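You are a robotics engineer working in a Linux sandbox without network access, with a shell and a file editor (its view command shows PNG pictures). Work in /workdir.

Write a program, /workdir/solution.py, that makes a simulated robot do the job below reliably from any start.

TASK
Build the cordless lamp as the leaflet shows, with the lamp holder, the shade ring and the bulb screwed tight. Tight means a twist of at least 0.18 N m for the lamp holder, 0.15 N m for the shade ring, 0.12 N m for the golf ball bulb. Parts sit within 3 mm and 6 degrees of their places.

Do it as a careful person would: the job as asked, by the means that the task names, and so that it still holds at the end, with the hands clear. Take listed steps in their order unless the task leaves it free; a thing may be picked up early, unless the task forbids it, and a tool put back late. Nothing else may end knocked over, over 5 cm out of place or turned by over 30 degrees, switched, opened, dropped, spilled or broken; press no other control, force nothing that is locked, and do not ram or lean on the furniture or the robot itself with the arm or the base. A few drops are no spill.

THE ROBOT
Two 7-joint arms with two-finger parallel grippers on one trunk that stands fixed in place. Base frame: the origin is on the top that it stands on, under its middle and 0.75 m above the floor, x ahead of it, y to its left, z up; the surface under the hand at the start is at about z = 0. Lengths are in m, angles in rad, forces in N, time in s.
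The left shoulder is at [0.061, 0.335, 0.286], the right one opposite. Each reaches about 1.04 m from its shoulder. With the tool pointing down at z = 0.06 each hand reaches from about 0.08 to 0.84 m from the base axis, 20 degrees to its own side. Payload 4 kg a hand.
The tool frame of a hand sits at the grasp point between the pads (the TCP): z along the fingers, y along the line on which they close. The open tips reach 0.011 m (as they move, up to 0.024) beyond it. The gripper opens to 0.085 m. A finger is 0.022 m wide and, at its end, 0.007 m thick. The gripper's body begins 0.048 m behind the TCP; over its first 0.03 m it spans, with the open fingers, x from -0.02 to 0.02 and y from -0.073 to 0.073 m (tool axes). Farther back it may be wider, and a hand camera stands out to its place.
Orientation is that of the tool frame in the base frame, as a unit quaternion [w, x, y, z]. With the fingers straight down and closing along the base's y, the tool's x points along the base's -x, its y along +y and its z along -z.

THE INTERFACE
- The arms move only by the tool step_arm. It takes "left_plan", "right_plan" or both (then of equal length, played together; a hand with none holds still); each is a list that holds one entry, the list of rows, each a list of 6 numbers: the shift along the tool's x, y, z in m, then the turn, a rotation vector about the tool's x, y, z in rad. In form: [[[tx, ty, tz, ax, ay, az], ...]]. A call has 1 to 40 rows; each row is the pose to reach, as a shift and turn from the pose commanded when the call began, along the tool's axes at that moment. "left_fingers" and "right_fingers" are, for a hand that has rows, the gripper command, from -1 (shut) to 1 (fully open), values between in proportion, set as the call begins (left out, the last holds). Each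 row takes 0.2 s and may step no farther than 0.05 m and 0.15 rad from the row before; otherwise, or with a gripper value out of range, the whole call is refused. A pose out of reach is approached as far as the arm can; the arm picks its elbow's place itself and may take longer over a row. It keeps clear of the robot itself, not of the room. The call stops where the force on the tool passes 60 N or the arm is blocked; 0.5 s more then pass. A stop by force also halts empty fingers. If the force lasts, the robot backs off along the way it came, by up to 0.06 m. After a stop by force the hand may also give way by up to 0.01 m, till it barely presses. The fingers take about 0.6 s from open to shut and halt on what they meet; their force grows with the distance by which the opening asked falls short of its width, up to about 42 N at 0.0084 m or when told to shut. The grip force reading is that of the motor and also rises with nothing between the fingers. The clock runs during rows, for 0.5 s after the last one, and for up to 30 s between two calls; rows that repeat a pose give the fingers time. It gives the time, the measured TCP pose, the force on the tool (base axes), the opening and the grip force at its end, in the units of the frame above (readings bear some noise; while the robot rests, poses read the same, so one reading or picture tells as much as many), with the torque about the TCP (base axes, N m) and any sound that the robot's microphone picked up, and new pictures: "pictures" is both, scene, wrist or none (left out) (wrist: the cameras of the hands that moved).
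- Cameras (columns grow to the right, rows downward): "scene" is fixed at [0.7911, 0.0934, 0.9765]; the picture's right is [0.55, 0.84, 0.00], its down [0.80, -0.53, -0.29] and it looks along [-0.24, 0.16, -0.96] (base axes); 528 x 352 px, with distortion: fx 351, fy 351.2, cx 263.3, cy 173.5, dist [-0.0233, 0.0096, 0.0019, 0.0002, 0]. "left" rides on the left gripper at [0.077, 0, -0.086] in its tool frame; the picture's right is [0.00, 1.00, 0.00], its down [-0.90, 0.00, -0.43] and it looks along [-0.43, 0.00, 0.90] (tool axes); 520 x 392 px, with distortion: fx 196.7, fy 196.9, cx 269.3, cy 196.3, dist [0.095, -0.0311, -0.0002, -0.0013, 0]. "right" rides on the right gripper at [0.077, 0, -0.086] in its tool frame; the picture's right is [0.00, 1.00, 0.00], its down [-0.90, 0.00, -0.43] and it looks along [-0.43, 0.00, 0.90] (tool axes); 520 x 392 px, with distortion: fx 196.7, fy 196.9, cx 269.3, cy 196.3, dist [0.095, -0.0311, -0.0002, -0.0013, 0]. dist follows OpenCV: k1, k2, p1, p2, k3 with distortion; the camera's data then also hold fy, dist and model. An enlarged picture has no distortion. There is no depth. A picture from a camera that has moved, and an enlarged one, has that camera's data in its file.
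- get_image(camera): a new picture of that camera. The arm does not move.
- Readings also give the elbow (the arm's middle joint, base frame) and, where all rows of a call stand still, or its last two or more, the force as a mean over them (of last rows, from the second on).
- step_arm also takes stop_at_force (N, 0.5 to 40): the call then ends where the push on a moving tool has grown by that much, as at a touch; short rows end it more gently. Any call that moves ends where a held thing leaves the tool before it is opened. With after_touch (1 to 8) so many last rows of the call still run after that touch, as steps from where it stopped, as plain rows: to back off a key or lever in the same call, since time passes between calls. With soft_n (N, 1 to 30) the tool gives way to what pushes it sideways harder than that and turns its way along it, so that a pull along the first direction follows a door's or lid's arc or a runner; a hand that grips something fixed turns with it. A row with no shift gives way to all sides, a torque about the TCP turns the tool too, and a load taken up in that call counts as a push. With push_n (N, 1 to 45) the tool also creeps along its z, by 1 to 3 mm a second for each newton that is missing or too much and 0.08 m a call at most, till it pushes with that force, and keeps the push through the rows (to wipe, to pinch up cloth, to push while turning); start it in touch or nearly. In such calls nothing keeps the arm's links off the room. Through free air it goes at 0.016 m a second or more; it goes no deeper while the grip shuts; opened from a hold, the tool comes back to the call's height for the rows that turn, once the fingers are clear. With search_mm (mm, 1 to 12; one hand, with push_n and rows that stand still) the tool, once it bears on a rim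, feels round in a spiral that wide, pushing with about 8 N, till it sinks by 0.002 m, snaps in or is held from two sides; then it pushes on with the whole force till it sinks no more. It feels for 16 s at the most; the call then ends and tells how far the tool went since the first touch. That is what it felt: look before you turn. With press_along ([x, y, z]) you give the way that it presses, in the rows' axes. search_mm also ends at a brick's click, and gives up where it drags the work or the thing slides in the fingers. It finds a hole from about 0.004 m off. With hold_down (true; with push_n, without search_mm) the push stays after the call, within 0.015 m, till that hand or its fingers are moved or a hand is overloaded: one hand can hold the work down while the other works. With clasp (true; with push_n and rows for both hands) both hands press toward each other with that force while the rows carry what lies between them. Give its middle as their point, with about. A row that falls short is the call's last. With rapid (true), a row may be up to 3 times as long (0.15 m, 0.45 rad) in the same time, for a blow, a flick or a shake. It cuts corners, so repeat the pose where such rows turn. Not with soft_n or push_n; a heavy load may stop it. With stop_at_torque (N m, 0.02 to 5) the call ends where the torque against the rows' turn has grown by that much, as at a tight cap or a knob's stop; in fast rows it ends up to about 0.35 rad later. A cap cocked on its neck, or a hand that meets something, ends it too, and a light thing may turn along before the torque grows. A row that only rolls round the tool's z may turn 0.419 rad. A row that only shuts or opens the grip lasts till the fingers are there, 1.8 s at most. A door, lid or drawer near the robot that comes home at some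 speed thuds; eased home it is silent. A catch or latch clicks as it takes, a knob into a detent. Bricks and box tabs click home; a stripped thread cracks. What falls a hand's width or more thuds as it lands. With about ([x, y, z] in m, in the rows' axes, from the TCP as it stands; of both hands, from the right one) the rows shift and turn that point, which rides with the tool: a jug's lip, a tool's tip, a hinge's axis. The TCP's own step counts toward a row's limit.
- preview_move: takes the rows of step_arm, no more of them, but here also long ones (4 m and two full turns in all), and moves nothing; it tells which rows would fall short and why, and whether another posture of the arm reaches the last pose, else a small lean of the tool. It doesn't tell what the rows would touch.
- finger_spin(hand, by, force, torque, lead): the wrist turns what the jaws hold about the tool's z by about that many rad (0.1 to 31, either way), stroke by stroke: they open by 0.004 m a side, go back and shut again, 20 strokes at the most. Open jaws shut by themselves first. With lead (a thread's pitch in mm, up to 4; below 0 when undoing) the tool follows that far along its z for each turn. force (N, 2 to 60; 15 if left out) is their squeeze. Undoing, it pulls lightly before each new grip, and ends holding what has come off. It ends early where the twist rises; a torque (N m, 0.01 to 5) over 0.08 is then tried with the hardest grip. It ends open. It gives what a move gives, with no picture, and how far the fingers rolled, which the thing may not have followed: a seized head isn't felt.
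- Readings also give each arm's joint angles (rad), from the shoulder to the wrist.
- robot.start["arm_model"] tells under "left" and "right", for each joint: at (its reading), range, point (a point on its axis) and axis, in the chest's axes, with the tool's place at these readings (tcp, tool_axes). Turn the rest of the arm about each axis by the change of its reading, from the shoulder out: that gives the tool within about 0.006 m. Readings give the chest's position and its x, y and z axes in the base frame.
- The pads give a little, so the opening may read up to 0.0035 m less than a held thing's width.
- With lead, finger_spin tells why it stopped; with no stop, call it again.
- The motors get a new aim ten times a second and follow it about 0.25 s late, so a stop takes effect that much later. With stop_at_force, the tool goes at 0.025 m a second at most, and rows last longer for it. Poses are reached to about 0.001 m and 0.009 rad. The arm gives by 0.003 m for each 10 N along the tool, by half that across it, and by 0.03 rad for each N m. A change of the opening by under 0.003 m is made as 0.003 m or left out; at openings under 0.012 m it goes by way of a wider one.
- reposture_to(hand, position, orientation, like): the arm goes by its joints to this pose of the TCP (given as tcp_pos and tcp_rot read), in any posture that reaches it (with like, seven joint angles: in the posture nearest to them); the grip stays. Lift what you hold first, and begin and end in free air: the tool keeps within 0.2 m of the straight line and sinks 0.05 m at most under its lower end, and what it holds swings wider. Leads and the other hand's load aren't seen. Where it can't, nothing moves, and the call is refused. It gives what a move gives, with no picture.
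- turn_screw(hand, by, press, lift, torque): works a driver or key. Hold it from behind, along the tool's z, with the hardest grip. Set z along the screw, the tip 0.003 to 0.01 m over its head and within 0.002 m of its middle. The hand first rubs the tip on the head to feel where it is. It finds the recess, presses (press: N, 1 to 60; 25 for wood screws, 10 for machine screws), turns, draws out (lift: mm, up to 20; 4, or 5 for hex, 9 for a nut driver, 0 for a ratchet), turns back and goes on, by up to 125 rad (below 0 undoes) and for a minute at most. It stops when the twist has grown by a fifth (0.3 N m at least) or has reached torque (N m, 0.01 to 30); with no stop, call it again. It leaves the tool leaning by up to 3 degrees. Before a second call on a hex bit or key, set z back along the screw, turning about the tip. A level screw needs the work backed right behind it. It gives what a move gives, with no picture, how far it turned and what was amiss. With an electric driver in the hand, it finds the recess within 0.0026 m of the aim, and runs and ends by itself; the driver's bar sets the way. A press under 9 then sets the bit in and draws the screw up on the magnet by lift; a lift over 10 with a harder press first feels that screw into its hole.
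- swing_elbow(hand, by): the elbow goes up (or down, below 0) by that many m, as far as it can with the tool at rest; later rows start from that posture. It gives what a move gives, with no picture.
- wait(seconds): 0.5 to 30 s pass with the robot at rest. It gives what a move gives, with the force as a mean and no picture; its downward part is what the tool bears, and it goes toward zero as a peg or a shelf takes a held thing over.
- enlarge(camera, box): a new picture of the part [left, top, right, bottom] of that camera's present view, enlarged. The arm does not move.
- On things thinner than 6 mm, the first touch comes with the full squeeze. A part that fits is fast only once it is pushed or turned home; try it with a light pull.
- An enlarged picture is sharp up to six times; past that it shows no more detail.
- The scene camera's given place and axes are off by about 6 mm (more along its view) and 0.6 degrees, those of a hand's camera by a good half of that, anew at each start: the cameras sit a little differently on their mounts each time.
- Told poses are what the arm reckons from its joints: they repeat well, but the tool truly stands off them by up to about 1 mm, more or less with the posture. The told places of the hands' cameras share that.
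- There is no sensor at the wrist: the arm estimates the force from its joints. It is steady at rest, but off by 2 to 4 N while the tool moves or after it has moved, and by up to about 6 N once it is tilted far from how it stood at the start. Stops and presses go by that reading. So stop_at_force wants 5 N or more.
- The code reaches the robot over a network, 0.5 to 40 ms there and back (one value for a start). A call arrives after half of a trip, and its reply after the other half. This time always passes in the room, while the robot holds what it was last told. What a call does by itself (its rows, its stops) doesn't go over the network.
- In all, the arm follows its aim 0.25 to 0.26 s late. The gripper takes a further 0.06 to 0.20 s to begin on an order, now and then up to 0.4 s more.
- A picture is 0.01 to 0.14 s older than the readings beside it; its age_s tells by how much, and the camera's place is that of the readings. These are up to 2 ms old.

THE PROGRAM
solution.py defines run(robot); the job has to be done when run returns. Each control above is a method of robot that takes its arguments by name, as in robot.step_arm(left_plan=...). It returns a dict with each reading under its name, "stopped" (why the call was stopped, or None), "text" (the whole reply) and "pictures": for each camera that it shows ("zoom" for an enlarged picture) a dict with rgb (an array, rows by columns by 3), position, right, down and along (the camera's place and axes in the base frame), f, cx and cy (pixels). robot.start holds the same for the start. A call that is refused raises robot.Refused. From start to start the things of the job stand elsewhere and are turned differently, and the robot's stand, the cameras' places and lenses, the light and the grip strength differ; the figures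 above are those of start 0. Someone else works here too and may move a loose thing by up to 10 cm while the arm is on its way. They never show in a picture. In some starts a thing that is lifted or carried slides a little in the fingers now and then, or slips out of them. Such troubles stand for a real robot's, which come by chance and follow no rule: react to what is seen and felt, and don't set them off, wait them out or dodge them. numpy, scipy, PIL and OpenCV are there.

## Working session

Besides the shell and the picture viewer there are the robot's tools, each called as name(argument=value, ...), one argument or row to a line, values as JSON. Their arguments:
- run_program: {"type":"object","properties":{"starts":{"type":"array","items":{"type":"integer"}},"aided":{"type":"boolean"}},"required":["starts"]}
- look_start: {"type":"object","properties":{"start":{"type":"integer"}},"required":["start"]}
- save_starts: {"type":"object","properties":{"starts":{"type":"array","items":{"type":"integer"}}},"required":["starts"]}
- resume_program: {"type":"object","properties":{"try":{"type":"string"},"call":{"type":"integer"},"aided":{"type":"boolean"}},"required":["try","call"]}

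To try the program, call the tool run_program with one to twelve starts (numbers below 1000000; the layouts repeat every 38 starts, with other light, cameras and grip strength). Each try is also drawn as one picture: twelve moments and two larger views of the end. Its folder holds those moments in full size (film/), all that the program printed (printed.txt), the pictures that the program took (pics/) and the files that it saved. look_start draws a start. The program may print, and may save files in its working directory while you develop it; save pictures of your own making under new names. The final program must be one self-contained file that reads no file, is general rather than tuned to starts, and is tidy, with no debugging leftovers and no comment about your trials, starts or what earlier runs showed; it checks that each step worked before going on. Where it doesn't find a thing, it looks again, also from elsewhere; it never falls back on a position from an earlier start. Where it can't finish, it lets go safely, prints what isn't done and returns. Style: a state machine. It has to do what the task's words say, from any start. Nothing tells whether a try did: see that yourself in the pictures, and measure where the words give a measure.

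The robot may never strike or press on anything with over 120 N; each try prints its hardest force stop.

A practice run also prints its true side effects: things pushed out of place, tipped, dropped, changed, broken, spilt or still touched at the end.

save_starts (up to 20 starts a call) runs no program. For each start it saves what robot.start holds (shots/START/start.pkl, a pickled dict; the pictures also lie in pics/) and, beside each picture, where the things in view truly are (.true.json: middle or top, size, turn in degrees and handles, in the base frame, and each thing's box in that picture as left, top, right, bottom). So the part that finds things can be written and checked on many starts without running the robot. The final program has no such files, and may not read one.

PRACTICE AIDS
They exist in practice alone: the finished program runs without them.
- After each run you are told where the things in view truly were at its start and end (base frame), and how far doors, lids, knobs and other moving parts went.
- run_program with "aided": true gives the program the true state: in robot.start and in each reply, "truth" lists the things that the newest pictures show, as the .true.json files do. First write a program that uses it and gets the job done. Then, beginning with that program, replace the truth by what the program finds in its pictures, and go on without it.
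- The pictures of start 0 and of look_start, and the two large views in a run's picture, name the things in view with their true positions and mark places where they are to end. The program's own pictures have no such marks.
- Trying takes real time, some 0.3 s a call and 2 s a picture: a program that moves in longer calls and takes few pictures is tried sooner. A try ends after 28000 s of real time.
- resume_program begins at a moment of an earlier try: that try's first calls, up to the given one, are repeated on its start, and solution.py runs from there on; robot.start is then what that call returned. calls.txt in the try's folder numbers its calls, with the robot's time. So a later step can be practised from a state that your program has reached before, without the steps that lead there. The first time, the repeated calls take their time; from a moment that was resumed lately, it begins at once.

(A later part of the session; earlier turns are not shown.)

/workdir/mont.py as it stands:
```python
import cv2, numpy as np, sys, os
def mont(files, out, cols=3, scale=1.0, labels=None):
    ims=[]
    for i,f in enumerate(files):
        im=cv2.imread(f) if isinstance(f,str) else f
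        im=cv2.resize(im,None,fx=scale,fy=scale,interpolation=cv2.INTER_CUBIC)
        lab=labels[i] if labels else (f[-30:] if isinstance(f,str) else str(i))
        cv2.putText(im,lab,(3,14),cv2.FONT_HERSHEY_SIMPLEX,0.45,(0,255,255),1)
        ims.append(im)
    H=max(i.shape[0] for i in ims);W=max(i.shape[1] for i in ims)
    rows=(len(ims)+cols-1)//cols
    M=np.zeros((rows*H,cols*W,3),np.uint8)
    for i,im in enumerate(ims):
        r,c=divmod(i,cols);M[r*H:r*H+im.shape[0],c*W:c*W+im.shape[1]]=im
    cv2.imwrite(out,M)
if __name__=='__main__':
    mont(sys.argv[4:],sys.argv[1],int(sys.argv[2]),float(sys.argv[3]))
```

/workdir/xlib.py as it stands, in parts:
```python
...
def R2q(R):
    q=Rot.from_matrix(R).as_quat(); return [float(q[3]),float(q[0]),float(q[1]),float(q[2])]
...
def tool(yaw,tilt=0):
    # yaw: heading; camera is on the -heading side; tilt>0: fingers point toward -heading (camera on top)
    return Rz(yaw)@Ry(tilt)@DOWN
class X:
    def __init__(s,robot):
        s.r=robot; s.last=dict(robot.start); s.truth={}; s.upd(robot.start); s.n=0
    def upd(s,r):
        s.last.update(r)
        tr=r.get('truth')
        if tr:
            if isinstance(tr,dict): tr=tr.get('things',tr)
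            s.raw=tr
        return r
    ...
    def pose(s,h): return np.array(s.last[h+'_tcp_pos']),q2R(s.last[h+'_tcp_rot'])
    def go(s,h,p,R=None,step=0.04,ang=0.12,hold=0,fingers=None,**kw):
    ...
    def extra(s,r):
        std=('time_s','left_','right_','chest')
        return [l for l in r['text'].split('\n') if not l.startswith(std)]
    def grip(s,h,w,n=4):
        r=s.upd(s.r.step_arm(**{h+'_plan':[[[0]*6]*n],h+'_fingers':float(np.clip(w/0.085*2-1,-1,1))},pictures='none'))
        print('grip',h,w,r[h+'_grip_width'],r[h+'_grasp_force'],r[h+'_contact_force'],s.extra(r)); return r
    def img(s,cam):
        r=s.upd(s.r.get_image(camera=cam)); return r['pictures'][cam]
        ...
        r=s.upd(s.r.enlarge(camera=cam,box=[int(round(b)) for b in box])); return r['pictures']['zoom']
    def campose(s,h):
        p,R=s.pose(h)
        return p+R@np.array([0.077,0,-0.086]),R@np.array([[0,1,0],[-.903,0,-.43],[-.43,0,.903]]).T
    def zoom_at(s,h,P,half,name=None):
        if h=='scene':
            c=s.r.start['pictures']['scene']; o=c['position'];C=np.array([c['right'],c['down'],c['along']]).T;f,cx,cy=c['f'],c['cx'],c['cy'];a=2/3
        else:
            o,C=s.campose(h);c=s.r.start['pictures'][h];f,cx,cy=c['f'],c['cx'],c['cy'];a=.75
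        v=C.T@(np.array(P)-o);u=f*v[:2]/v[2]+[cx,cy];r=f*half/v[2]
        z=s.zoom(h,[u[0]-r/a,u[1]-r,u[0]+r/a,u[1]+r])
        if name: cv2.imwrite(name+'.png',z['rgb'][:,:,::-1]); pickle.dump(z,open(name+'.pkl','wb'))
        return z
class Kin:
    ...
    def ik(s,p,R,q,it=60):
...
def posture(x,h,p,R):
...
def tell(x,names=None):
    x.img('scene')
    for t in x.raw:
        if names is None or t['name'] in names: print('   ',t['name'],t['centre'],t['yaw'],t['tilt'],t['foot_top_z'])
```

```bash
cd /workdir; cd runs/006_start20; sed -e 's/\["left joints allow[^]]*\]"\]//' printed.txt | cut -c1-230 | head -44; python3 ../../mont.py ../../v/a.png 4 0.9 hand_*.png stack.png
```

```text
go right [ 0.45 -0.15  0.4 ] err [-0.2  0.3 -0.1] rot [0. 0. 0.] F [0.4, 0.7, -1.5] w 0.0853 None t 2.7 ["right joints allow a turn about the tool's z of: [6.283, -0.349]"]
posture (np.float64(0.5225929317298412), array([-0.18500826,  0.31915148, -0.0352716 ,  1.30311576,  0.01096457,
        1.51944707,  0.15066101]))
repost [0.4998, 0.4003, 0.3606] [-0.197, 0.321, -0.052, 1.297, 0.016, 1.525, 0.148] 10.7 []
go left [0.606 0.271 0.3  ] err [1.6 0.6 0.7] rot [ 0.11 -0.12  0.26] F [1.2, 0.9, 0.5] w 0.0853 None t 13.0 
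go left [0.606 0.271 0.1  ] err [-0.3 -0.3 -0.3] rot [ 0.12  0.11 -0.2 ] F [-0.6, 1.0, 1.1] w 0.0603 None t 15.4 
go left [0.606  0.271  0.0245] err [ 0.4 -0.3 -0.9] rot [-0.13 -0.22  0.26] F [-0.5, 2.3, -0.7] w 0.0603 None t 17.0 
go left [0.606  0.271  0.0245] err [ 0.1 -0.3  0.3] rot [-0.13 -0.22 -0.2 ] F [-0.1, 1.9, -1.1] w 0.0603 None t 17.9 
grip left 0.031 0.04 36.0 [-1.1, 2.9, 5.7] 
go left [0.606 0.271 0.3  ] err [-1.  -1.1 -2.5] rot [ 0.01  0.23 -0.2 ] F [-0.2, 1.0, -0.6] w 0.04 None t 21.7 
go left [0.418 0.299 0.3  ] err [-0.1 -0.5 -1.5] rot [-0.16 -0.32  0.17] F [0.2, 0.0, -0.6] w 0.04 None t 23.3 
go left [0.418  0.299  0.2525] err [-0.1 -0.3  0. ] rot [0.26 0.19 0.17] F [-1.0, 0.9, -1.2] w 0.04 None t 24.4 
go left [0.418  0.299  0.2525] err [0.7 0.8 0. ] rot [ 0.24  0.08 -0.3 ] F [-1.5, 0.9, -0.8] w 0.04 None t 25.3 
go left [0.418  0.299  0.2255] err [-0.4 -0.5  0.1] rot [-0.02 -0.11  0.28] F [-0.1, 1.7, 1.2] w 0.04 None t 27.1 
grip left 0.06 0.0603 0.1 [0.1, 1.6, 1.8] ["left joints allow a turn about the tool's z of: [4.189, -3.491]", 'heard: thud']
go left [0.418 0.299 0.33 ] err [0.  0.1 0.6] rot [-0.13 -0.1  -0.17] F [1.3, 0.6, -0.3] w 0.0603 None t 29.9 
    lamp base [0.418, 0.299, 0.114] 43.0 0 [0.0, 0.228]
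    foot collar [0.418, 0.299, 0.029] 135.0 0 [0.02, 0.038]
go left [0.556 0.034 0.3  ] err [ 0.4  0.  -1.1] rot [0.15 0.55 0.29] F [-0.1, 2.1, -0.1] w 0.0603 None t 32.1 
go left [0.556 0.034 0.1  ] err [ 1.1 -1.2  1. ] rot [-0.12 -0.44 -0.32] F [0.0, 2.0, 0.4] w 0.0763 None t 33.6 
go left [0.556 0.034 0.037] err [-0.4  0.7 -0.6] rot [ 0.11 -0.03  0.15] F [0.7, 2.5, 0.7] w 0.0763 None t 35.2 
go left [0.556 0.034 0.037] err [ 0.7 -0.4  0.3] rot [0.   0.   0.15] F [1.0, 2.2, 1.2] w 0.0763 None t 36.1 
grip left 0.047 0.0551 31.9 [1.3, 1.4, 1.4] 
go left [0.556 0.034 0.3  ] err [ 0.   0.6 -0.8] rot [ 0.02 -0.36 -0.32] F [-0.6, 1.2, 0.4] w 0.0551 None t 40.5 
go left [0.418 0.299 0.3  ] err [-2.  -0.3  0.9] rot [-0.02 -0.11  0.17] F [0.3, 0.9, -1.0] w 0.0551 None t 42.6 
go left [0.418 0.299 0.265] err [ 0.4 -0.1 -0.1] rot [0.02 0.11 0.05] F [0.9, 1.6, -0.4] w 0.0551 None t 43.7 
go left [0.418 0.299 0.265] err [ 0.5 -0.1  0. ] rot [0.02 0.11 0.05] F [0.8, 1.5, -0.4] w 0.0551 None t 44.7 
go left [0.418 0.299 0.238] err [0.6 0.  0.4] rot [-0.13 -0.1   0.05] F [0.9, -0.2, 1.3] w 0.0551 None t 46.5 
grip left 0.076 0.076 0.0 [-0.5, 2.6, 1.6] ["left joints allow a turn about the tool's z of: [4.189, -3.316]", 'heard: thud']
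go left [0.418 0.299 0.33 ] err [-0.5  0.1 -0.4] rot [ 0.    0.   -0.19] F [0.7, 1.1, -0.6] w 0.076 None t 49.1 
    lamp base [0.418, 0.299, 0.114] 43.0 0 [0.0, 0.228]
    large crystal ball [0.419, 0.298, 0.064] -167.0 0 [0.038, 0.09]
go left [0.716 0.145 0.3  ] err [-19.8  11.5   2. ] rot [ 0.1  -0.13 -0.17] F [0.3, 0.7, 0.6] w 0.076 None t 52.3 ['left hand out of reach, approached as far as the arm can: row 9 (row 9: joint 4 at its end (1 is at the shoulder);
go left [0.716 0.145 0.1  ] err [-1.3 -0.8  1.3] rot [ 0.08 -0.24  0.41] F [0.4, 2.1, -1.6] w 0.0441 None t 55.0 
go left [0.716  0.145  0.0275] err [3.3 1.7 7.9] rot [ 0.05 -0.47 -0.06] F [0.8, 3.5, 10.6] w 0.0447 None t 56.5 
go left [0.716  0.145  0.0275] err [3.9 3.3 7. ] rot [ 0.58 -0.78  0.17] F [1.8, 7.0, 17.6] w 0.0461 None t 57.5 
grip left 0.015000000000000001 0.0119 4.1 [1.2, 6.8, 26.6] 
go left [0.716 0.145 0.3  ] err [  -3.4   -1.1 -196.9] rot [-0.42  1.1  -0.06] F [-0.4, 1.7, 0.6] w 0.0148 stopped in row 3 (left hand): the held thing left the tool; the commanded pose is now the measured one t 60.4 ["left joints
go left [0.418 0.299 0.3  ] err [ 0.7  0.3 -0.6] rot [-0.23  0.03 -0.06] F [0.3, 1.8, 0.7] w 0.0148 None t 63.7 
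go left [0.418  0.299  0.2555] err [ 0.  -0.4 -0.4] rot [ 0.23 -0.03  0.05] F [0.3, 2.6, 0.9] w 0.0148 None t 65.0 
go left [0.418  0.299  0.2555] err [-0.9  0.4 -0.3] rot [ 0.23 -0.03  0.05] F [0.2, 2.9, 0.5] w 0.0148 None t 66.7 
go left [0.418  0.299  0.2285] err [ 0.  -0.2  0. ] rot [-0.19  0.26 -0.06] F [1.1, 0.9, 0.6] w 0.0148 None t 68.5 
grip left 0.044 0.0435 0.0 [1.1, 0.9, 1.0] 
go left [0.418 0.299 0.33 ] err [-0.4  0.6  0.9] rot [-0.18 -0.44 -0.06] F [1.5, 1.1, 0.0] w 0.0435 None t 71.5 
```

View /workdir/v/a.png

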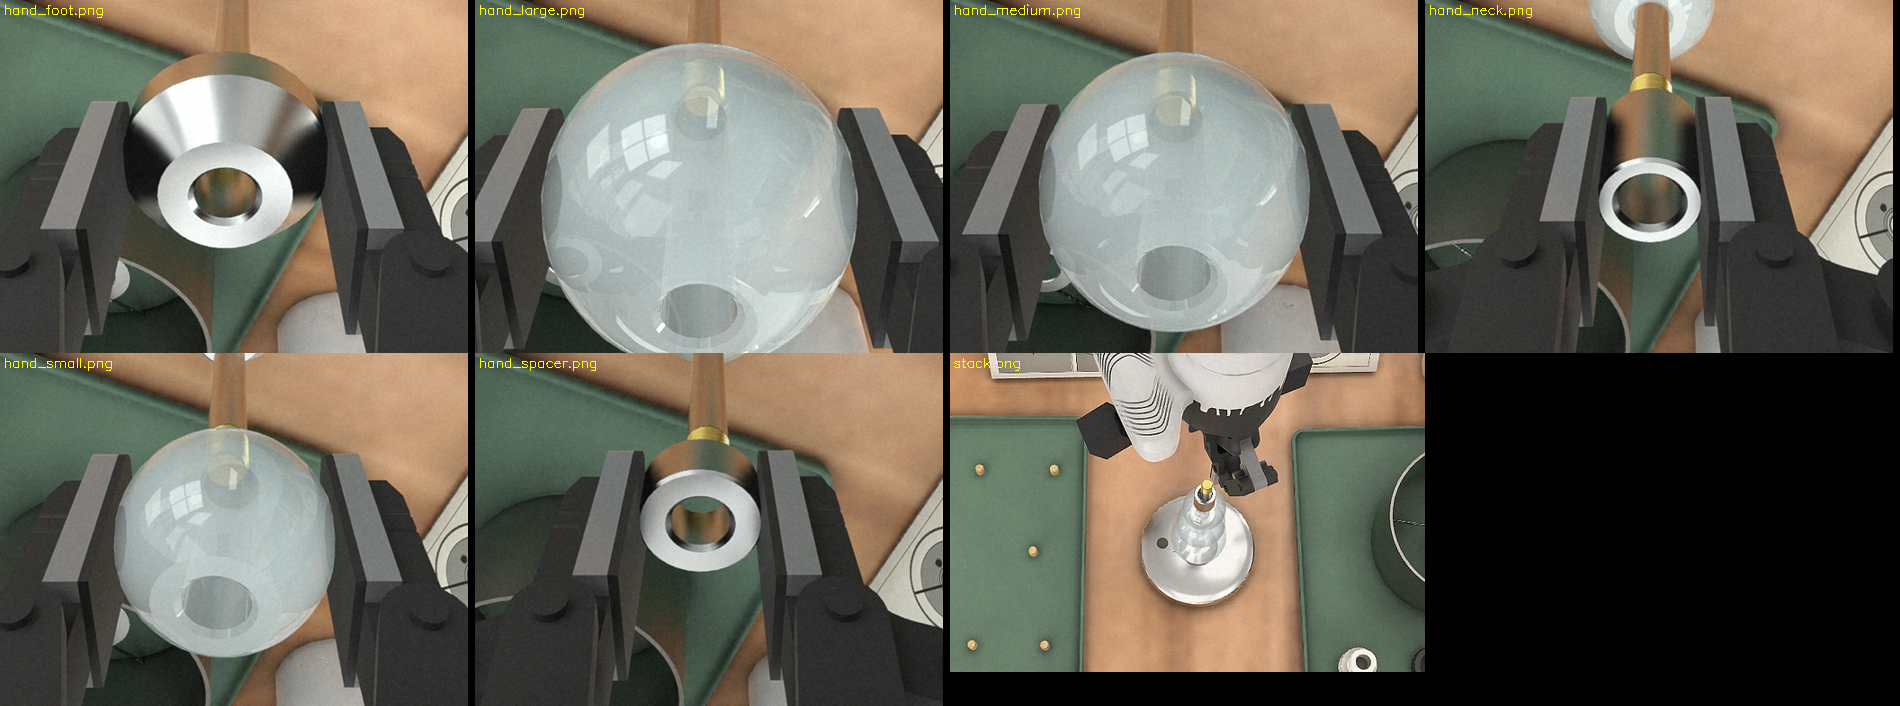

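```bash
cd /workdir; cat > e3.py <<'E'
def run(robot):
    x=X(robot); h='left'
    x.go('right',[0.45,-0.15,0.4])
    cam=robot.start['pictures']['scene']['position']
    P=np.array([0.62,0.30,0.40])
    def shot(name,R,c=-0.1,half=0.13):
        p,R=x.pose(h)
        z=x.zoom_at('scene',p+R@np.array([0,0,c]),half)
        im=cv2.resize(z['rgb'][:,:,::-1],None,fx=2,fy=2,interpolation=cv2.INTER_CUBIC).copy()
        pickle.dump((z,p,R),open(name+'.pkl','wb'))
    v=cam-(P-[0.1,0,0]); v/=np.linalg.norm(v)
    z=np.array([1,0,0.]); z-=v*(z@v); z/=np.linalg.norm(z)
    R=np.array([np.cross(v,z),v,z]).T
    K=Kin(robot.start,h)
    def post(P,R):
        best=None
        for q in ([0,0.3,0,1.8,0,-0.5,1.5],[0,0.3,0,1.8,0,-0.5,-1.5],[0,0.3,0,1.8,0,-0.5,0]):
            q=K.ik(P,R,q)
            if q is None: continue
            q=(q+np.pi)%(2*np.pi)-np.pi
            m=min((q-K.lim[:,0]).min(),(K.lim[:,1]-q).min())
            if best is None or m>best[0]: best=(m,q)
        r=x.upd(robot.reposture_to(hand=h,position=list(map(float,P)),orientation=R2q(R),like=list(map(float,best[1]))))
        print(r['left_joint angles'])
    P=np.array([0.72,0.30,0.40])
    post(P,R); shot('side',R); shot('side_z',R,-0.04,0.07)
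    x.grip(h,0.024); shot('side24',R,-0.04,0.07)
    R2=np.array([v,np.cross(z,v),z]).T
    post(P,R2); shot('top24',R2,-0.04,0.09)
    x.grip(h,0.056); shot('top56',R2,-0.04,0.09)
    x.grip(h,0.085); shot('top',R2)
E
cat xlib.py e3.py > solution.py
```

```text
(no output)
```

run_program(
  starts=[20],
)

```text
start 20: the program ran to its end; ended at 20 s after 12 calls; force stops 0; side effects: none; picture: runs/007_start20/film.png
truly, at the start (base frame, m): lamp base middle [0.418, 0.299, 0.114], turned 43.0 degrees; foot collar middle [0.606, 0.271, 0.014], turned 140.0 degrees; large crystal ball middle [0.556, 0.034, 0.031], turned 178.0 degrees; spacer middle [0.716, 0.145, 0.011], turned -34.0 degrees; medium crystal ball middle [0.624, 0.149, 0.027], turned -89.0 degrees; spacer middle [0.481, 0.128, 0.011], turned 140.0 degrees; small crystal ball middle [0.57, 0.199, 0.022], turned -153.0 degrees; neck sleeve middle [0.763, 0.134, 0.012], turned 75.0 degrees; drum shade middle [0.212, 0.463, 0.05], turned -30.0 degrees; lamp holder middle [0.379, 0.498, 0.034], turned 141.0 degrees; shade ring middle [0.317, 0.548, 0.013], turned 141.0 degrees; golf ball bulb middle [0.254, 0.598, 0.032], turned 141.0 degrees; cordless lamp leaflet middle [0.239, 0.065, 0.133], turned 141.0 degrees; lamp shade tray middle [0.254, 0.47, 0.012], turned 141.0 degrees; lamp stem tray middle [0.6, 0.146, 0.008], turned 140.0 degrees
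truly, at the end (base frame, m): lamp base middle [0.418, 0.299, 0.114], turned 43.0 degrees; foot collar middle [0.606, 0.271, 0.014], turned 140.0 degrees; large crystal ball middle [0.556, 0.034, 0.031], turned 178.0 degrees; spacer middle [0.716, 0.145, 0.011], turned -34.0 degrees; medium crystal ball middle [0.624, 0.149, 0.027], turned -89.0 degrees; spacer middle [0.481, 0.128, 0.011], turned 140.0 degrees; small crystal ball middle [0.57, 0.199, 0.022], turned -153.0 degrees; neck sleeve middle [0.763, 0.134, 0.012], turned 75.0 degrees; drum shade middle [0.212, 0.463, 0.05], turned -30.0 degrees; lamp holder middle [0.379, 0.498, 0.034], turned 141.0 degrees; shade ring middle [0.317, 0.548, 0.013], turned 141.0 degrees; golf ball bulb middle [0.254, 0.598, 0.032], turned 141.0 degrees; cordless lamp leaflet middle [0.239, 0.065, 0.133], turned 141.0 degrees; lamp stem tray middle [0.6, 0.146, 0.008], turned 140.0 degrees
go right [ 0.45 -0.15  0.4 ] err [-0.2  0.3 -0.1] rot [0. 0. 0.] F [0.4, 0.7, -1.5] w 0.0853 None t 2.7 ["right joints allow a turn about the tool's z of: [6.283, -0.349]"]
[-0.353, 0.412, -0.522, 2.051, -0.175, -0.728, -1.522]
grip left 0.024 0.0244 0.0 [1.7, -0.6, 0.2] ["left joints allow a turn about the tool's z of: [6.283, -4.189]"]
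[-0.321, 0.405, -0.485, 2.051, -0.176, -0.726, 0.031]
grip left 0.056 0.0563 0.1 [2.1, -0.7, 0.1] ["left joints allow a turn about the tool's z of: [6.283, -5.76]"]
grip left 0.085 0.0853 0.1 [1.9, -0.8, 0.2] ["left joints allow a turn about the tool's z of: [6.283, -5.76]"]
```

```bash
cd /workdir; cat > rect.py <<'E'
import pickle,cv2,numpy as np
from mont import mont
def rect(name,ax,zr,xr,s):
    z,p,R=pickle.load(open(f'runs/007_start20/{name}.pkl','rb'))
    zz,xx=np.meshgrid(np.arange(zr[0],zr[1],s),np.arange(xr,-xr,-s))
    P=p+zz[...,None]*R[:,2]+xx[...,None]*R[:,ax]-z['position']
    u=z['f']*(P@z['right'])/(P@z['along'])+z['cx'];v=z['f']*(P@z['down'])/(P@z['along'])+z['cy']
    im=cv2.remap(z['rgb'][:,:,::-1].copy(),u.astype('f4'),v.astype('f4'),cv2.INTER_CUBIC)
    im=(255*(im/255.)**0.7).astype('u1')
    for g in np.arange(-0.3,0.3,0.02):
        c=int(round((g-zr[0])/s));cv2.line(im,(c,0),(c,2000),(0,0,255) if abs(g)<1e-6 else (255,120,0),1);cv2.putText(im,'%d'%round(g*1000),(c+2,30),0,0.35,(0,0,255))
        r=int(round((xr-g)/s));cv2.line(im,(0,r),(2000,r),(0,0,255) if abs(g)<1e-6 else (255,120,0),1);cv2.putText(im,'%d'%round(g*1000),(2,r-2),0,0.35,(0,0,255))
    return im
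mont([rect('side',0,(-0.25,0.04),0.12,0.00035),rect('top',1,(-0.25,0.04),0.12,0.00035),rect('side24',0,(-0.13,0.04),0.07,0.000205),rect('top24',1,(-0.13,0.04),0.07,0.000205)],'v/a.png',2)
E
python3 rect.py
```

```text
(no output)
```

View /workdir/v/a.png

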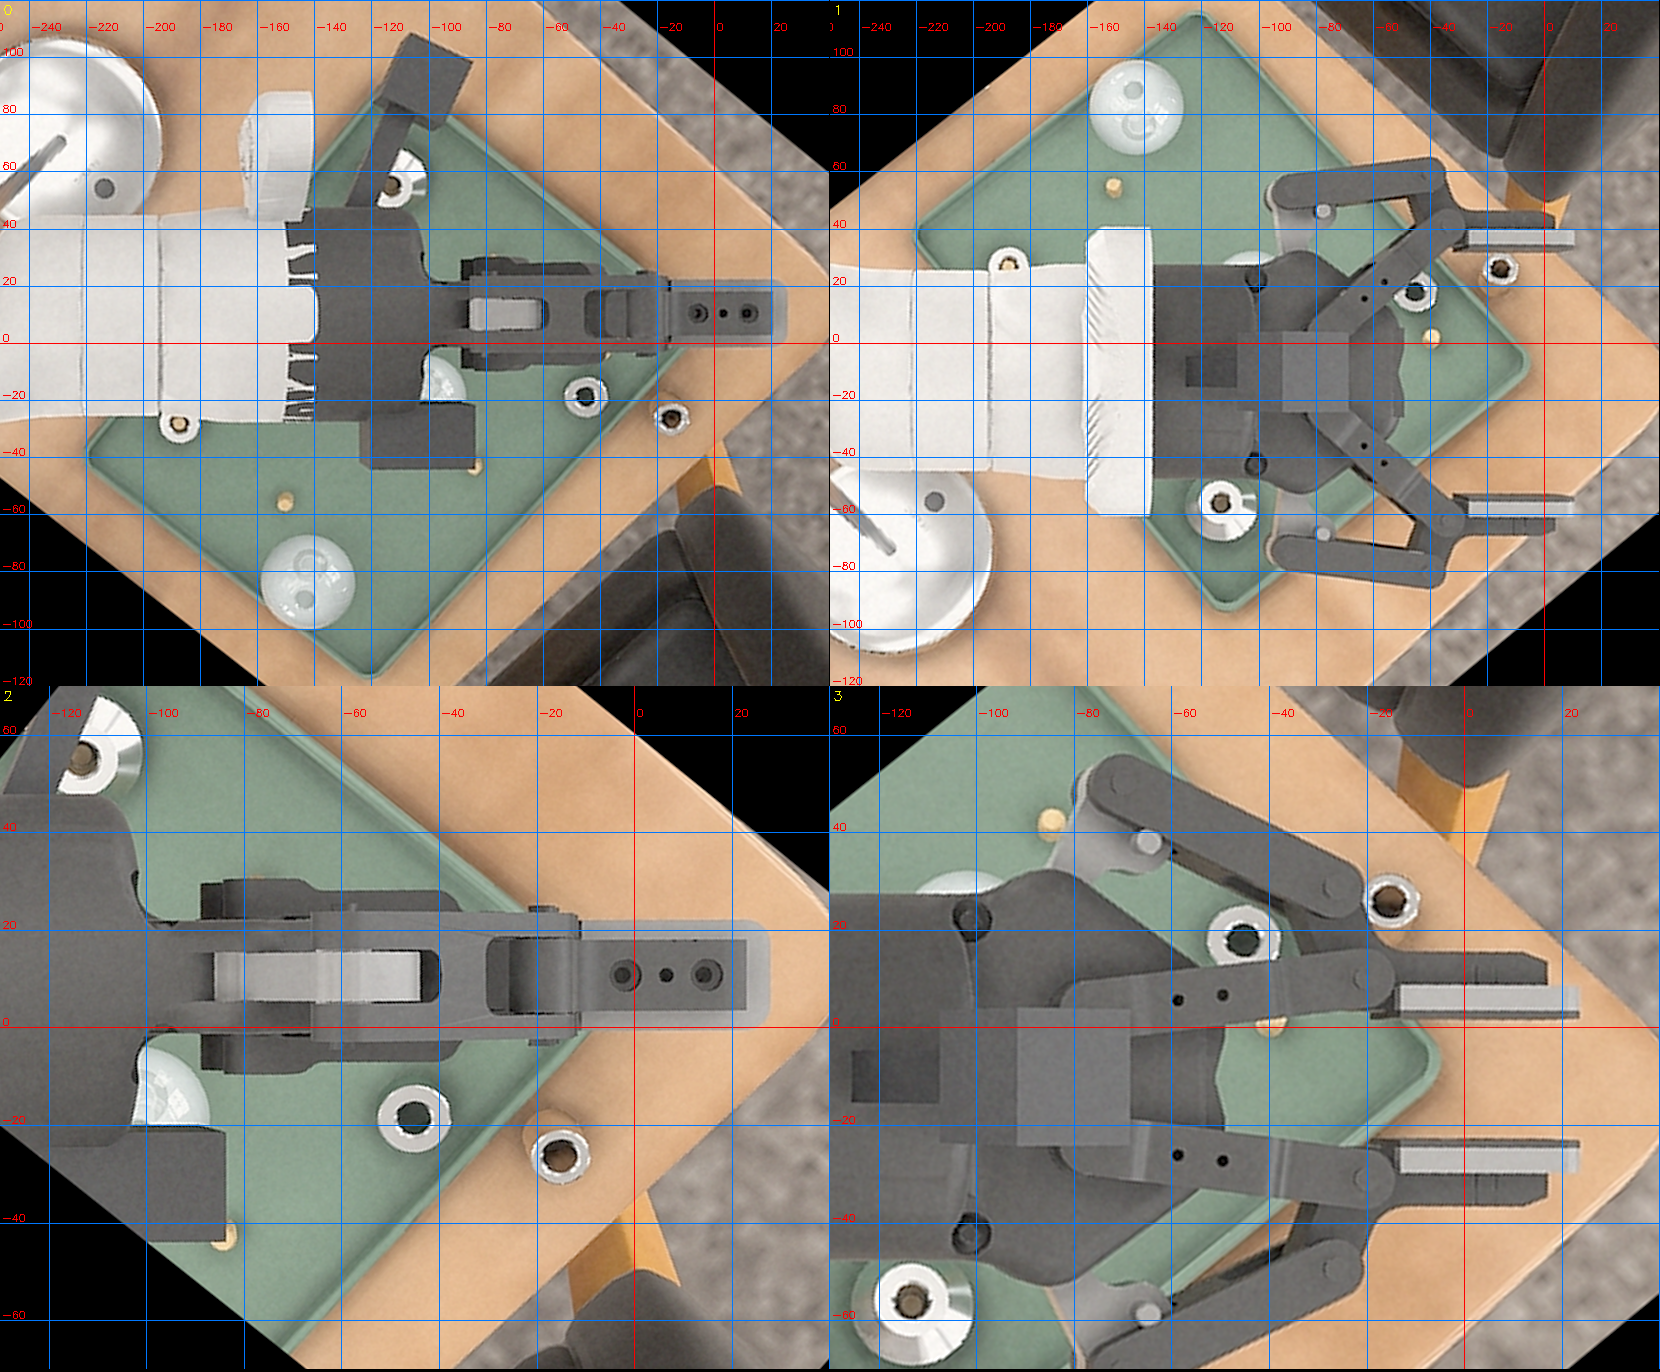

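```bash
cd /workdir
cat >> xlib.py <<'E'
def tipz(w): return 0.024-0.05715+math.sqrt(0.05715**2-(w/2-0.0062)**2)
E
cat > e4.py <<'E'
def run(robot):
    x=X(robot); h='left'
    things=list(x.raw)
    def take(n):
        t=[t for t in things if t['name']==n][0]; things.remove(t); return t
    base=np.array(take('lamp base')['centre'])
    x.go('right',[0.45,-0.15,0.4])
    posture(x,h,[0.5,0.4,0.36],tool(np.pi))
    for i,n in enumerate(['foot collar','large crystal ball','spacer','medium crystal ball','spacer','small crystal ball','neck sleeve']):
        t=take(n); c=np.array(t['centre']); w=t['size'][0]
        zg=max(c[2],t['foot_top_z'][0]+tipz(w)+0.002)
        yaw=np.pi+math.atan2(c[1]-.335,c[0]-.06)
        if i==2: yaw=math.radians(140)
        R=tool(yaw,0)
        x.go(h,[c[0]-0.05,c[1],0.28],R)
        x.go(h,[c[0],c[1],0.08],R,fingers=min(1,(w+0.012)/0.085*2-1))
        x.go(h,[c[0],c[1],zg],R,step=0.02,hold=1)
        x.grip(h,w-0.009)
        x.go(h,[c[0],c[1],0.07],R)
        x.go(h,[c[0]-0.06,c[1]+0.02,0.29],R)
        off=zg-t['foot_top_z'][0]
        R=tool(np.pi-0.3)
        x.go(h,[base[0],base[1],0.29],R)
        x.go(h,[base[0],base[1],0.228+off+0.005],R,hold=1)
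        x.go(h,[base[0],base[1],0.228+off-(0.022 if i<6 else 0.035)],R,step=0.005,stop_at_force=8)
        x.grip(h,min(0.085,w+0.02))
        x.go(h,[base[0],base[1],0.29],R)
    tell(x)
    t=take('lamp holder'); c=np.array(t['centre'])
    R=tool(np.pi)
    x.go(h,[c[0],c[1],0.29],R,fingers=0.3)
    x.go(h,[c[0],c[1],0.1],R)
    x.go(h,[c[0],c[1],0.045],R,step=0.02,hold=1)
    x.grip(h,0)
    x.go(h,[c[0],c[1],0.32],R)
    x.zoom_at(h,x.pose(h)[0]+[0,0,-0.0],0.04,'hand_holder')
    x.go('right',[0.5,-0.0,0.4],tool(0,0))
    x.zoom_at('right',x.pose(h)[0]+[0,0,-0.0],0.1,'side_holder')
    x.go(h,[base[0],base[1],0.30],R)
    x.go(h,[base[0],base[1],0.228+0.04+0.004],R,hold=1)
    x.go(h,[base[0],base[1],0.228+0.04+0.004],R,hold=1)
E
cat xlib.py e4.py > solution.py
```

```text
(no output)
```

run_program(
  starts=[20],
  aided=true,
)

```text
start 20: the program crashed; ended at 146 s after 88 calls; force stops 0; side effects: twin holder is still touched; twin medium was dropped, not set down; twin foot was dropped, not set down; twin large was dropped, not set down; picture: runs/008_start20/film.png
truly, at the start (base frame, m): lamp base middle [0.418, 0.299, 0.114], turned 43.0 degrees; foot collar middle [0.606, 0.271, 0.014], turned 140.0 degrees; large crystal ball middle [0.556, 0.034, 0.031], turned 178.0 degrees; spacer middle [0.716, 0.145, 0.011], turned -34.0 degrees; medium crystal ball middle [0.624, 0.149, 0.027], turned -89.0 degrees; spacer middle [0.481, 0.128, 0.011], turned 140.0 degrees; small crystal ball middle [0.57, 0.199, 0.022], turned -153.0 degrees; neck sleeve middle [0.763, 0.134, 0.012], turned 75.0 degrees; drum shade middle [0.212, 0.463, 0.05], turned -30.0 degrees; lamp holder middle [0.379, 0.498, 0.034], turned 141.0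 degrees; shade ring middle [0.317, 0.548, 0.013], turned 141.0 degrees; golf ball bulb middle [0.254, 0.598, 0.032], turned 141.0 degrees; cordless lamp leaflet middle [0.239, 0.065, 0.133], turned 141.0 degrees; lamp shade tray middle [0.254, 0.47, 0.012], turned 141.0 degrees; lamp stem tray middle [0.6, 0.146, 0.008], turned 140.0 degrees
truly, at the end (base frame, m): lamp base middle [0.418, 0.299, 0.114], turned 43.0 degrees; foot collar middle [0.418, 0.298, 0.029], turned 133.0 degrees; large crystal ball middle [0.417, 0.298, 0.064], turned -176.0 degrees; spacer middle [0.418, 0.298, 0.096], turned -12.0 degrees; medium crystal ball middle [0.419, 0.298, 0.124], turned -93.0 degrees; spacer middle [0.417, 0.298, 0.151], turned 154.0 degrees; small crystal ball middle [0.418, 0.298, 0.174], turned -147.0 degrees; neck sleeve middle [0.418, 0.299, 0.203], turned 74.0 degrees; drum shade middle [0.212, 0.463, 0.05], turned -30.0 degrees; lamp holder middle [0.379, 0.498, 0.308], turned 141.0 degrees; shade ring middle [0.316, 0.548, 0.013], turned 141.0 degrees; golf ball bulb middle [0.254, 0.598, 0.032], turned 141.0 degrees; lamp shade tray middle [0.254, 0.47, 0.012], turned 141.0 degrees; cordless lamp leaflet middle [0.239, 0.065, 0.133], turned 141.0 degrees; lamp stem tray middle [0.598, 0.149, 0.008], turned 139.0 degrees
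.298, 0.174] -147.0 0 [0.157, 0.191]
    neck sleeve [0.418, 0.299, 0.203] 74.0 0 [0.191, 0.215]
    drum shade [0.212, 0.463, 0.05] -30.0 0 [0.005, 0.095]
    lamp holder [0.379, 0.498, 0.034] 141.0 0 [0.005, 0.063]
    shade ring [0.317, 0.548, 0.013] 141.0 0 [0.005, 0.02]
    golf ball bulb [0.254, 0.598, 0.032] 141.0 0 [0.007, 0.057]
    cordless lamp leaflet [0.239, 0.065, 0.133] 141.0 0 [0.0, 0.265]
    lamp stem tray [0.598, 0.149, 0.008] 139.0 0 [0.0, 0.015]
    lamp shade tray [0.254, 0.47, 0.012] 141.0 0 [0.0, 0.023]
go left [0.379 0.498 0.29 ] err [-0.2 -1.5 -1.2] rot [ 0.    0.   -0.11] F [1.1, 1.8, -0.4] w 0.056 None t 135.4 ["left joints allow a turn about the tool's z of: [2.618, -3.665]"]
go left [0.379 0.498 0.1  ] err [-0.5  0.3 -0.5] rot [ 0.    0.   -0.11] F [0.6, 2.2, 1.6] w 0.056 None t 137.7 ["left joints allow a turn about the tool's z of: [3.84, -4.712]"]
go left [0.379 0.498 0.045] err [-0.2  0.3  0.5] rot [-0.11  0.23  0.34] F [0.3, 1.4, 0.9] w 0.056 None t 139.0 ["left joints allow a turn about the tool's z of: [3.665, -4.712]"]
grip left 0 0.0348 40.5 [0.5, 1.5, 1.1] ["left joints allow a turn about the tool's z of: [3.665, -4.712]"]
go left [0.379 0.498 0.32 ] err [-0.3 -0.1 -0.6] rot [ 0.11 -0.11 -0.23] F [0.1, 2.3, 0.1] w 0.0348 None t 143.5 ["left joints allow a turn about the tool's z of: [2.618, -3.665]"]
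go right [ 0.5 -0.   0.4] err [ 0.5 -0.9  0.3] rot [ 0.11 -0.11  0.  ] F [2.0, 0.0, -0.6] w 0.0853 None t 145.6 ["right joints allow a turn about the tool's z of: [5.934, -0.524]"]
Traceback (most recent call last):
  File "solution.py", line 139, in run
    x.zoom_at('right',x.pose(h)[0]+[0,0,-0.0],0.1,'side_holder')
    ~~~~~~~~~^^^^^^^^^^^^^^^^^^^^^^^^^^^^^^^^^^^^^^^^^^^^^^^^^^^
  File "solution.py", line 59, in zoom_at
    z=s.zoom(h,[u[0]-r/a,u[1]-r,u[0]+r/a,u[1]+r])
  File "solution.py", line 49, in zoom
    r=s.upd(s.r.enlarge(camera=cam,box=[int(round(b)) for b in box])); return r['pictures']['zoom']
            ~~~~~~~~~~~^^^^^^^^^^^^^^^^^^^^^^^^^^^^^^^^^^^^^^^^^^^^^
Refused: 813 is not a number from 0 to 520
```

```bash
cd /workdir; tail -3 runs/008_start20/calls.txt | cut -c1-200
python3 - <<'E'
s=open('xlib.py').read()
s=s.replace("r=s.upd(s.r.enlarge(camera=cam,box=[int(round(b)) for b in box]))","W,H=(528,352) if cam=='scene' else (520,392); box=np.clip(box,0,[W,H,W,H]); r=s.upd(s.r.enlarge(camera=cam,box=[int(round(b)) for b in box]))")
s=s.replace("s.last=dict(robot.start); s.truth={}; s.upd(robot.start); s.n=0","s.last=dict(robot.start); s.truth={}; s.upd(robot.start); s.n=0; s.cams={}")
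s=s.replace("c=s.r.start['pictures']['scene'];","c=s.cam('scene');").replace("c=s.r.start['pictures'][h];","c=s.cam(h);")
s=s.replace("    def campose(","""    def cam(s,c):
        if c not in s.cams: s.cams[c]=s.r.start.get('pictures',{}).get(c) or s.img(c)
        return s.cams[c]
    def say(s,r,h='left'):
        s.upd(r); print('  ->',r[h+'_tcp_pos'],'F',r[h+'_contact_force'],'M',r[h+'_moment'],'w',r[h+'_grip_width'],'q7',r[h+'_joint angles'][6],r['stopped'],r['time_s'],s.extra(r),{k:v for k,v in r.items() if not k.startswith(('left_','right_','chest','time','text','truth','pictures','stopped'))}); return r
    def campose(""")
s=s.replace("std=('time_s','left_','right_','chest')","std=('time_s','left_','right_','chest','left joints allow','right joints allow')")
open('xlib.py','w').write(s)
E
cat > e5.py <<'E'
def run(robot):
    x=X(robot); h='left'
    print([k for k in robot.start])
    base=np.array([0.418,0.299,0]); R=tool(np.pi)
    x.go('right',[0.5,0.0,0.36],tool(0.5,0.0))
    x.go(h,[0.60,0.30,0.40],tool(np.pi,0))
    x.go(h,[0.70,0.38,0.45],tool(np.pi,1.4))
    x.zoom_at('scene',x.pose(h)[0]+[0.01,0,0],0.045,'side_holder')
    pickle.dump(x.pose(h),open('side_holder_pose.pkl','wb'))
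    x.go(h,[0.60,0.38,0.55],tool(np.pi,2.4))
    x.zoom_at('scene',x.pose(h)[0]+[0.01,0,0.02],0.04,'under_holder')
    x.go(h,[0.60,0.30,0.40],tool(np.pi,0))
    x.go(h,[base[0],base[1],0.30],R)
    x.go(h,[base[0],base[1],0.228+0.04+0.004],R,hold=1)
    x.go(h,[base[0],base[1],0.228+0.04+0.004],R,hold=1)
    x.go(h,[base[0],base[1],0.228+0.04-0.02],R,step=0.002,stop_at_force=6)
    tell(x,['lamp holder','lamp base'])
    x.say(robot.step_arm(left_plan=[[[0]*6]*5],push_n=5,pictures='none'))
    tell(x,['lamp holder','lamp base'])
    for i in range(3):
        x.say(robot.finger_spin(hand=h,by=6.28,force=15,torque=0.25,lead=1.5))
        tell(x,['lamp holder','lamp base'])
E
cat xlib.py e5.py > solution.py
```

```text
85 143.5 s step_arm
86 143.5 s enlarge
87 145.6 s step_arm
```

resume_program(
  try="008_start20",
  call=87,
  aided=true,
)

```text
start 20: the program ran to its end; ended at 273 s after 21 calls; force stops 0; side effects: twin medium was dropped, not set down; twin foot was dropped, not set down; twin large was dropped, not set down; picture: runs/009_start20/film.png
truly, at the start (base frame, m): lamp base middle [0.418, 0.299, 0.114], turned 43.0 degrees; foot collar middle [0.606, 0.271, 0.014], turned 140.0 degrees; large crystal ball middle [0.556, 0.034, 0.031], turned 178.0 degrees; spacer middle [0.716, 0.145, 0.011], turned -34.0 degrees; medium crystal ball middle [0.624, 0.149, 0.027], turned -89.0 degrees; spacer middle [0.481, 0.128, 0.011], turned 140.0 degrees; small crystal ball middle [0.57, 0.199, 0.022], turned -153.0 degrees; neck sleeve middle [0.763, 0.134, 0.012], turned 75.0 degrees; drum shade middle [0.212, 0.463, 0.05], turned -30.0 degrees; lamp holder middle [0.379, 0.498, 0.034], turned 141.0 degrees; shade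 ring middle [0.317, 0.548, 0.013], turned 141.0 degrees; golf ball bulb middle [0.254, 0.598, 0.032], turned 141.0 degrees; cordless lamp leaflet middle [0.239, 0.065, 0.133], turned 141.0 degrees; lamp shade tray middle [0.254, 0.47, 0.012], turned 141.0 degrees; lamp stem tray middle [0.6, 0.146, 0.008], turned 140.0 degrees
truly, at the end (base frame, m): lamp base middle [0.418, 0.299, 0.114], turned 43.0 degrees; foot collar middle [0.418, 0.298, 0.029], turned 133.0 degrees; large crystal ball middle [0.417, 0.298, 0.064], turned -176.0 degrees; spacer middle [0.418, 0.298, 0.096], turned -12.0 degrees; medium crystal ball middle [0.419, 0.298, 0.124], turned -93.0 degrees; spacer middle [0.418, 0.298, 0.151], turned 154.0 degrees; small crystal ball middle [0.419, 0.298, 0.174], turned -147.0 degrees; neck sleeve middle [0.418, 0.298, 0.203], turned 74.0 degrees; drum shade middle [0.212, 0.463, 0.05], turned -30.0 degrees; lamp holder middle [0.418, 0.299, 0.245], turned 146.0 degrees; shade ring middle [0.316, 0.548, 0.013], turned 141.0 degrees; golf ball bulb middle [0.254, 0.598, 0.032], turned 141.0 degrees; cordless lamp leaflet middle [0.239, 0.065, 0.133], turned 141.0 degrees; lamp stem tray middle [0.598, 0.149, 0.008], turned 139.0 degrees; lamp shade tray middle [0.254, 0.47, 0.012], turned 141.0 degrees
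0.6 0.3 0.4] err [0.6 2.4 0.8] rot [-0.23  0.23  0.46] F [0.3, 2.0, -0.4] w 0.0348 None t 150.0 []
go left [0.7  0.38 0.45] err [ 0.  -0.2  0.7] rot [ 0.07 -0.45 -0.09] F [2.1, -0.8, 0.1] w 0.0348 None t 153.7 []
go left [0.6  0.38 0.55] err [ 0.4 -1.2 -0.4] rot [-0.12  0.22 -0.32] F [5.2, -1.2, 0.1] w 0.0348 None t 156.9 []
go left [0.6 0.3 0.4] err [0.  0.5 0. ] rot [-0.11  0.23  0.34] F [-0.9, 2.3, 0.5] w 0.0345 None t 162.5 []
go left [0.418 0.299 0.3  ] err [ 0.1  0.6 -1.3] rot [-0.   -0.11 -0.23] F [2.3, 1.3, -0.6] w 0.0345 None t 164.2 []
go left [0.418 0.299 0.272] err [0.2 0.5 0.3] rot [ 0.    0.   -0.23] F [0.5, 0.9, 0.6] w 0.0345 None t 165.2 []
go left [0.418 0.299 0.272] err [0.2 0.5 0.2] rot [0.   0.   0.34] F [0.2, 0.7, 0.7] w 0.0345 None t 166.1 []
go left [0.418 0.299 0.248] err [ 0.2 -0.2 13.6] rot [0.   0.11 0.34] F [2.1, 1.0, 0.7] w 0.0345 stopped in row 7 (left hand): the force on the tool changed by as much as was asked; the commanded pose now lies on the row's line, as far along as the tool got t 168.1 ["stopped in row 7 (left hand): the force on the tool changed by as much as was asked; the commanded pose now lies on the row's line, as far along as the tool got"]
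    lamp base [0.418, 0.299, 0.114] 43.0 0 [0.0, 0.228]
    lamp holder [0.418, 0.299, 0.25] 144.0 0 [0.221, 0.279]
  -> [0.4182, 0.2988, 0.2616] F [0.9, 0.8, 5.9] M [-0.3, 0.46, 0.04] w 0.0345 q7 0.229 None 169.6 [] {"left joints allow a turn about the tool's z of": [2.967, -4.189]}
    lamp base [0.418, 0.299, 0.114] 43.0 0 [0.0, 0.228]
    lamp holder [0.418, 0.299, 0.25] 144.0 0 [0.221, 0.279]
  -> [0.4181, 0.2987, 0.2602] F [1.3, 2.2, -0.1] M [-0.52, 0.23, 0.0] w 0.0513 q7 0.635 None 202.2 ['fingers rolled: 6.283', 'strokes: 4'] {'fingers rolled': 6.283, 'strokes': 4}
    lamp base [0.418, 0.299, 0.114] 43.0 0 [0.0, 0.228]
    lamp holder [0.418, 0.299, 0.248] 144.0 0 [0.219, 0.277]
  -> [0.4182, 0.2988, 0.2588] F [-1.1, 1.1, -0.3] M [-0.32, -0.05, 0.06] w 0.0513 q7 0.698 None 237.3 ['fingers rolled: 6.283', 'strokes: 4'] {'fingers rolled': 6.283, 'strokes': 4}
    lamp base [0.418, 0.299, 0.114] 43.0 0 [0.0, 0.228]
    lamp holder [0.418, 0.299, 0.247] 145.0 0 [0.218, 0.276]
  -> [0.4178, 0.2986, 0.2581] F [-0.5, 2.2, 2.0] M [-0.34, -0.05, 0.03] w 0.0513 q7 0.702 None 272.6 ['fingers rolled: 6.283', 'strokes: 4'] {'fingers rolled': 6.283, 'strokes': 4}
    lamp base [0.418, 0.299, 0.114] 43.0 0 [0.0, 0.228]
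    lamp holder [0.418, 0.299, 0.245] 146.0 0 [0.216, 0.274]
```

```bash
cd /workdir; tail -2 runs/009_start20/calls.txt; head -1 runs/009_start20/printed.txt; python3 mont.py v/a.png 2 1.5 runs/009_start20/side_holder.png runs/009_start20/under_holder.png
cat > e6.py <<'E'
def run(robot):
    x=X(robot); h='left'
    for i in range(2):
        x.say(robot.finger_spin(hand=h,by=8,force=15,torque=0.25,lead=1.5))
        tell(x,['lamp holder','lamp base'])
E
cat xlib.py e6.py > solution.py
```

```text
107 272.6 s finger_spin
108 272.6 s get_image
['stopped', 'text', 'time_s', 'left_tcp_pos', 'left_tcp_rot', 'left_contact_force', 'left_moment', 'left_grip_width', 'left_grasp_force', 'left_joint angles', 'left_elbow', 'right_tcp_pos', 'right_tcp_rot', 'right_contact_force', 'right_moment', 'right_grip_width', 'right_grasp_force', 'right_joint angles', 'right_elbow', "right joints allow a turn about the tool's z of", 'chest position', 'chest axes', 'truth', 'pictures', 'arm_model']
```

View /workdir/v/a.png

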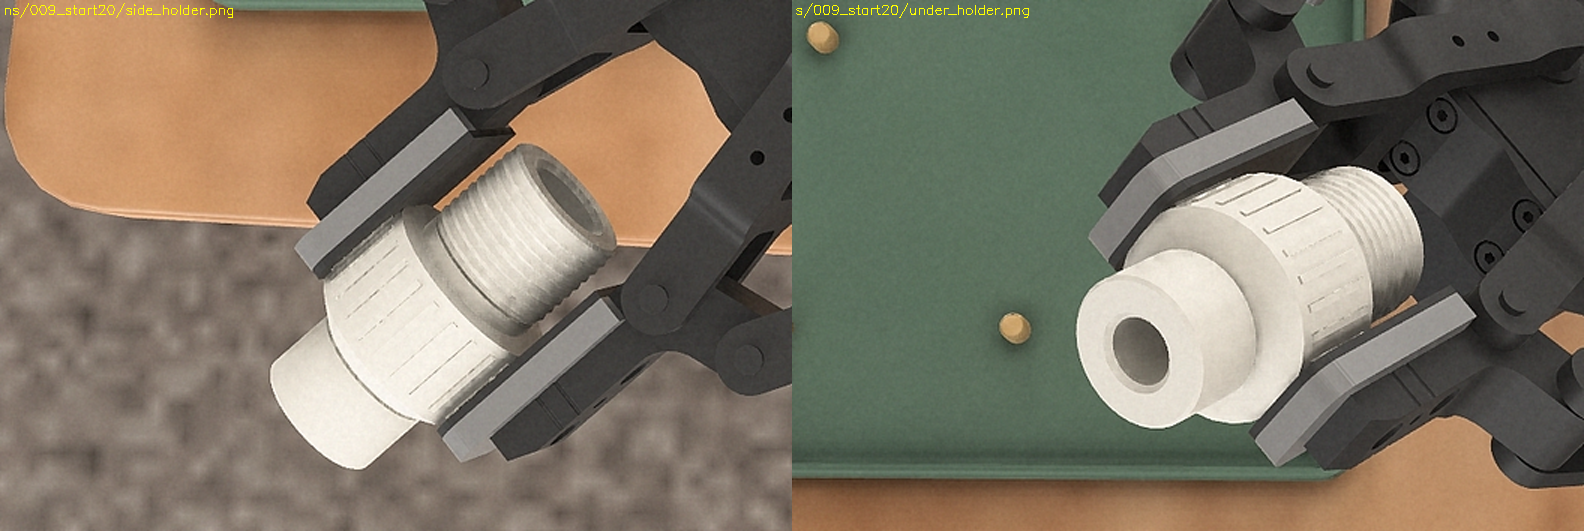

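```bash
cd /workdir; cat >> xlib.py <<'E'
def roll(x,h,ang,lead=0,step=0.4,hold=0,fingers=None,**kw):
    n=int(np.ceil(abs(ang)/step))
    rows=[[0,0,lead*ang*(i+1)/n/(2*np.pi),0,0,ang*(i+1)/n] for i in range(n)]
    rows+=[rows[-1]]*hold
    if fingers is not None: kw[h+'_fingers']=fingers/0.085*2-1
    return x.say(x.r.step_arm(**{h+'_plan':[rows]},pictures='none',**kw),h)
E
cat > e7.py <<'E'
def run(robot):
    x=X(robot); h='left'
    base=np.array([0.418,0.299,0]); R=tool(np.pi)
    x.go(h,[base[0],base[1],0.30],R)
    roll(x,h,-2.8)
    R=x.pose(h)[1]; R=tool(math.atan2(-R[1,0],-R[0,0]))
    x.go(h,[base[0],base[1],0.228+0.04+0.004],R,hold=1)
    x.go(h,[base[0],base[1],0.228+0.04+0.004],R,hold=1)
    x.go(h,[base[0],base[1],0.228+0.04-0.02],R,step=0.002,stop_at_force=6)
    x.say(robot.step_arm(left_plan=[[[0]*6]*3],push_n=5,pictures='none'))
    for k in range(6):
        t0=time.time()
        try:
            r=roll(x,h,5.4,lead=0.0015,stop_at_torque=0.12,hold=2)
        except robot.Refused as e:
            print('refused',e); r=roll(x,h,5.4,stop_at_torque=0.12,push_n=5,hold=2)
        tell(x,['lamp holder','lamp base'])
        if r['stopped']: break
        x.grip(h,0.046,2)
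        roll(x,h,-5.4)
        x.grip(h,0.0,2)
        print('real',time.time()-t0)
    for k in range(8):
        roll(x,h,0.06,hold=3)
        tell(x,['lamp holder','lamp base'])
E
cat xlib.py e7.py > solution.py
```

```text
(no output)
```

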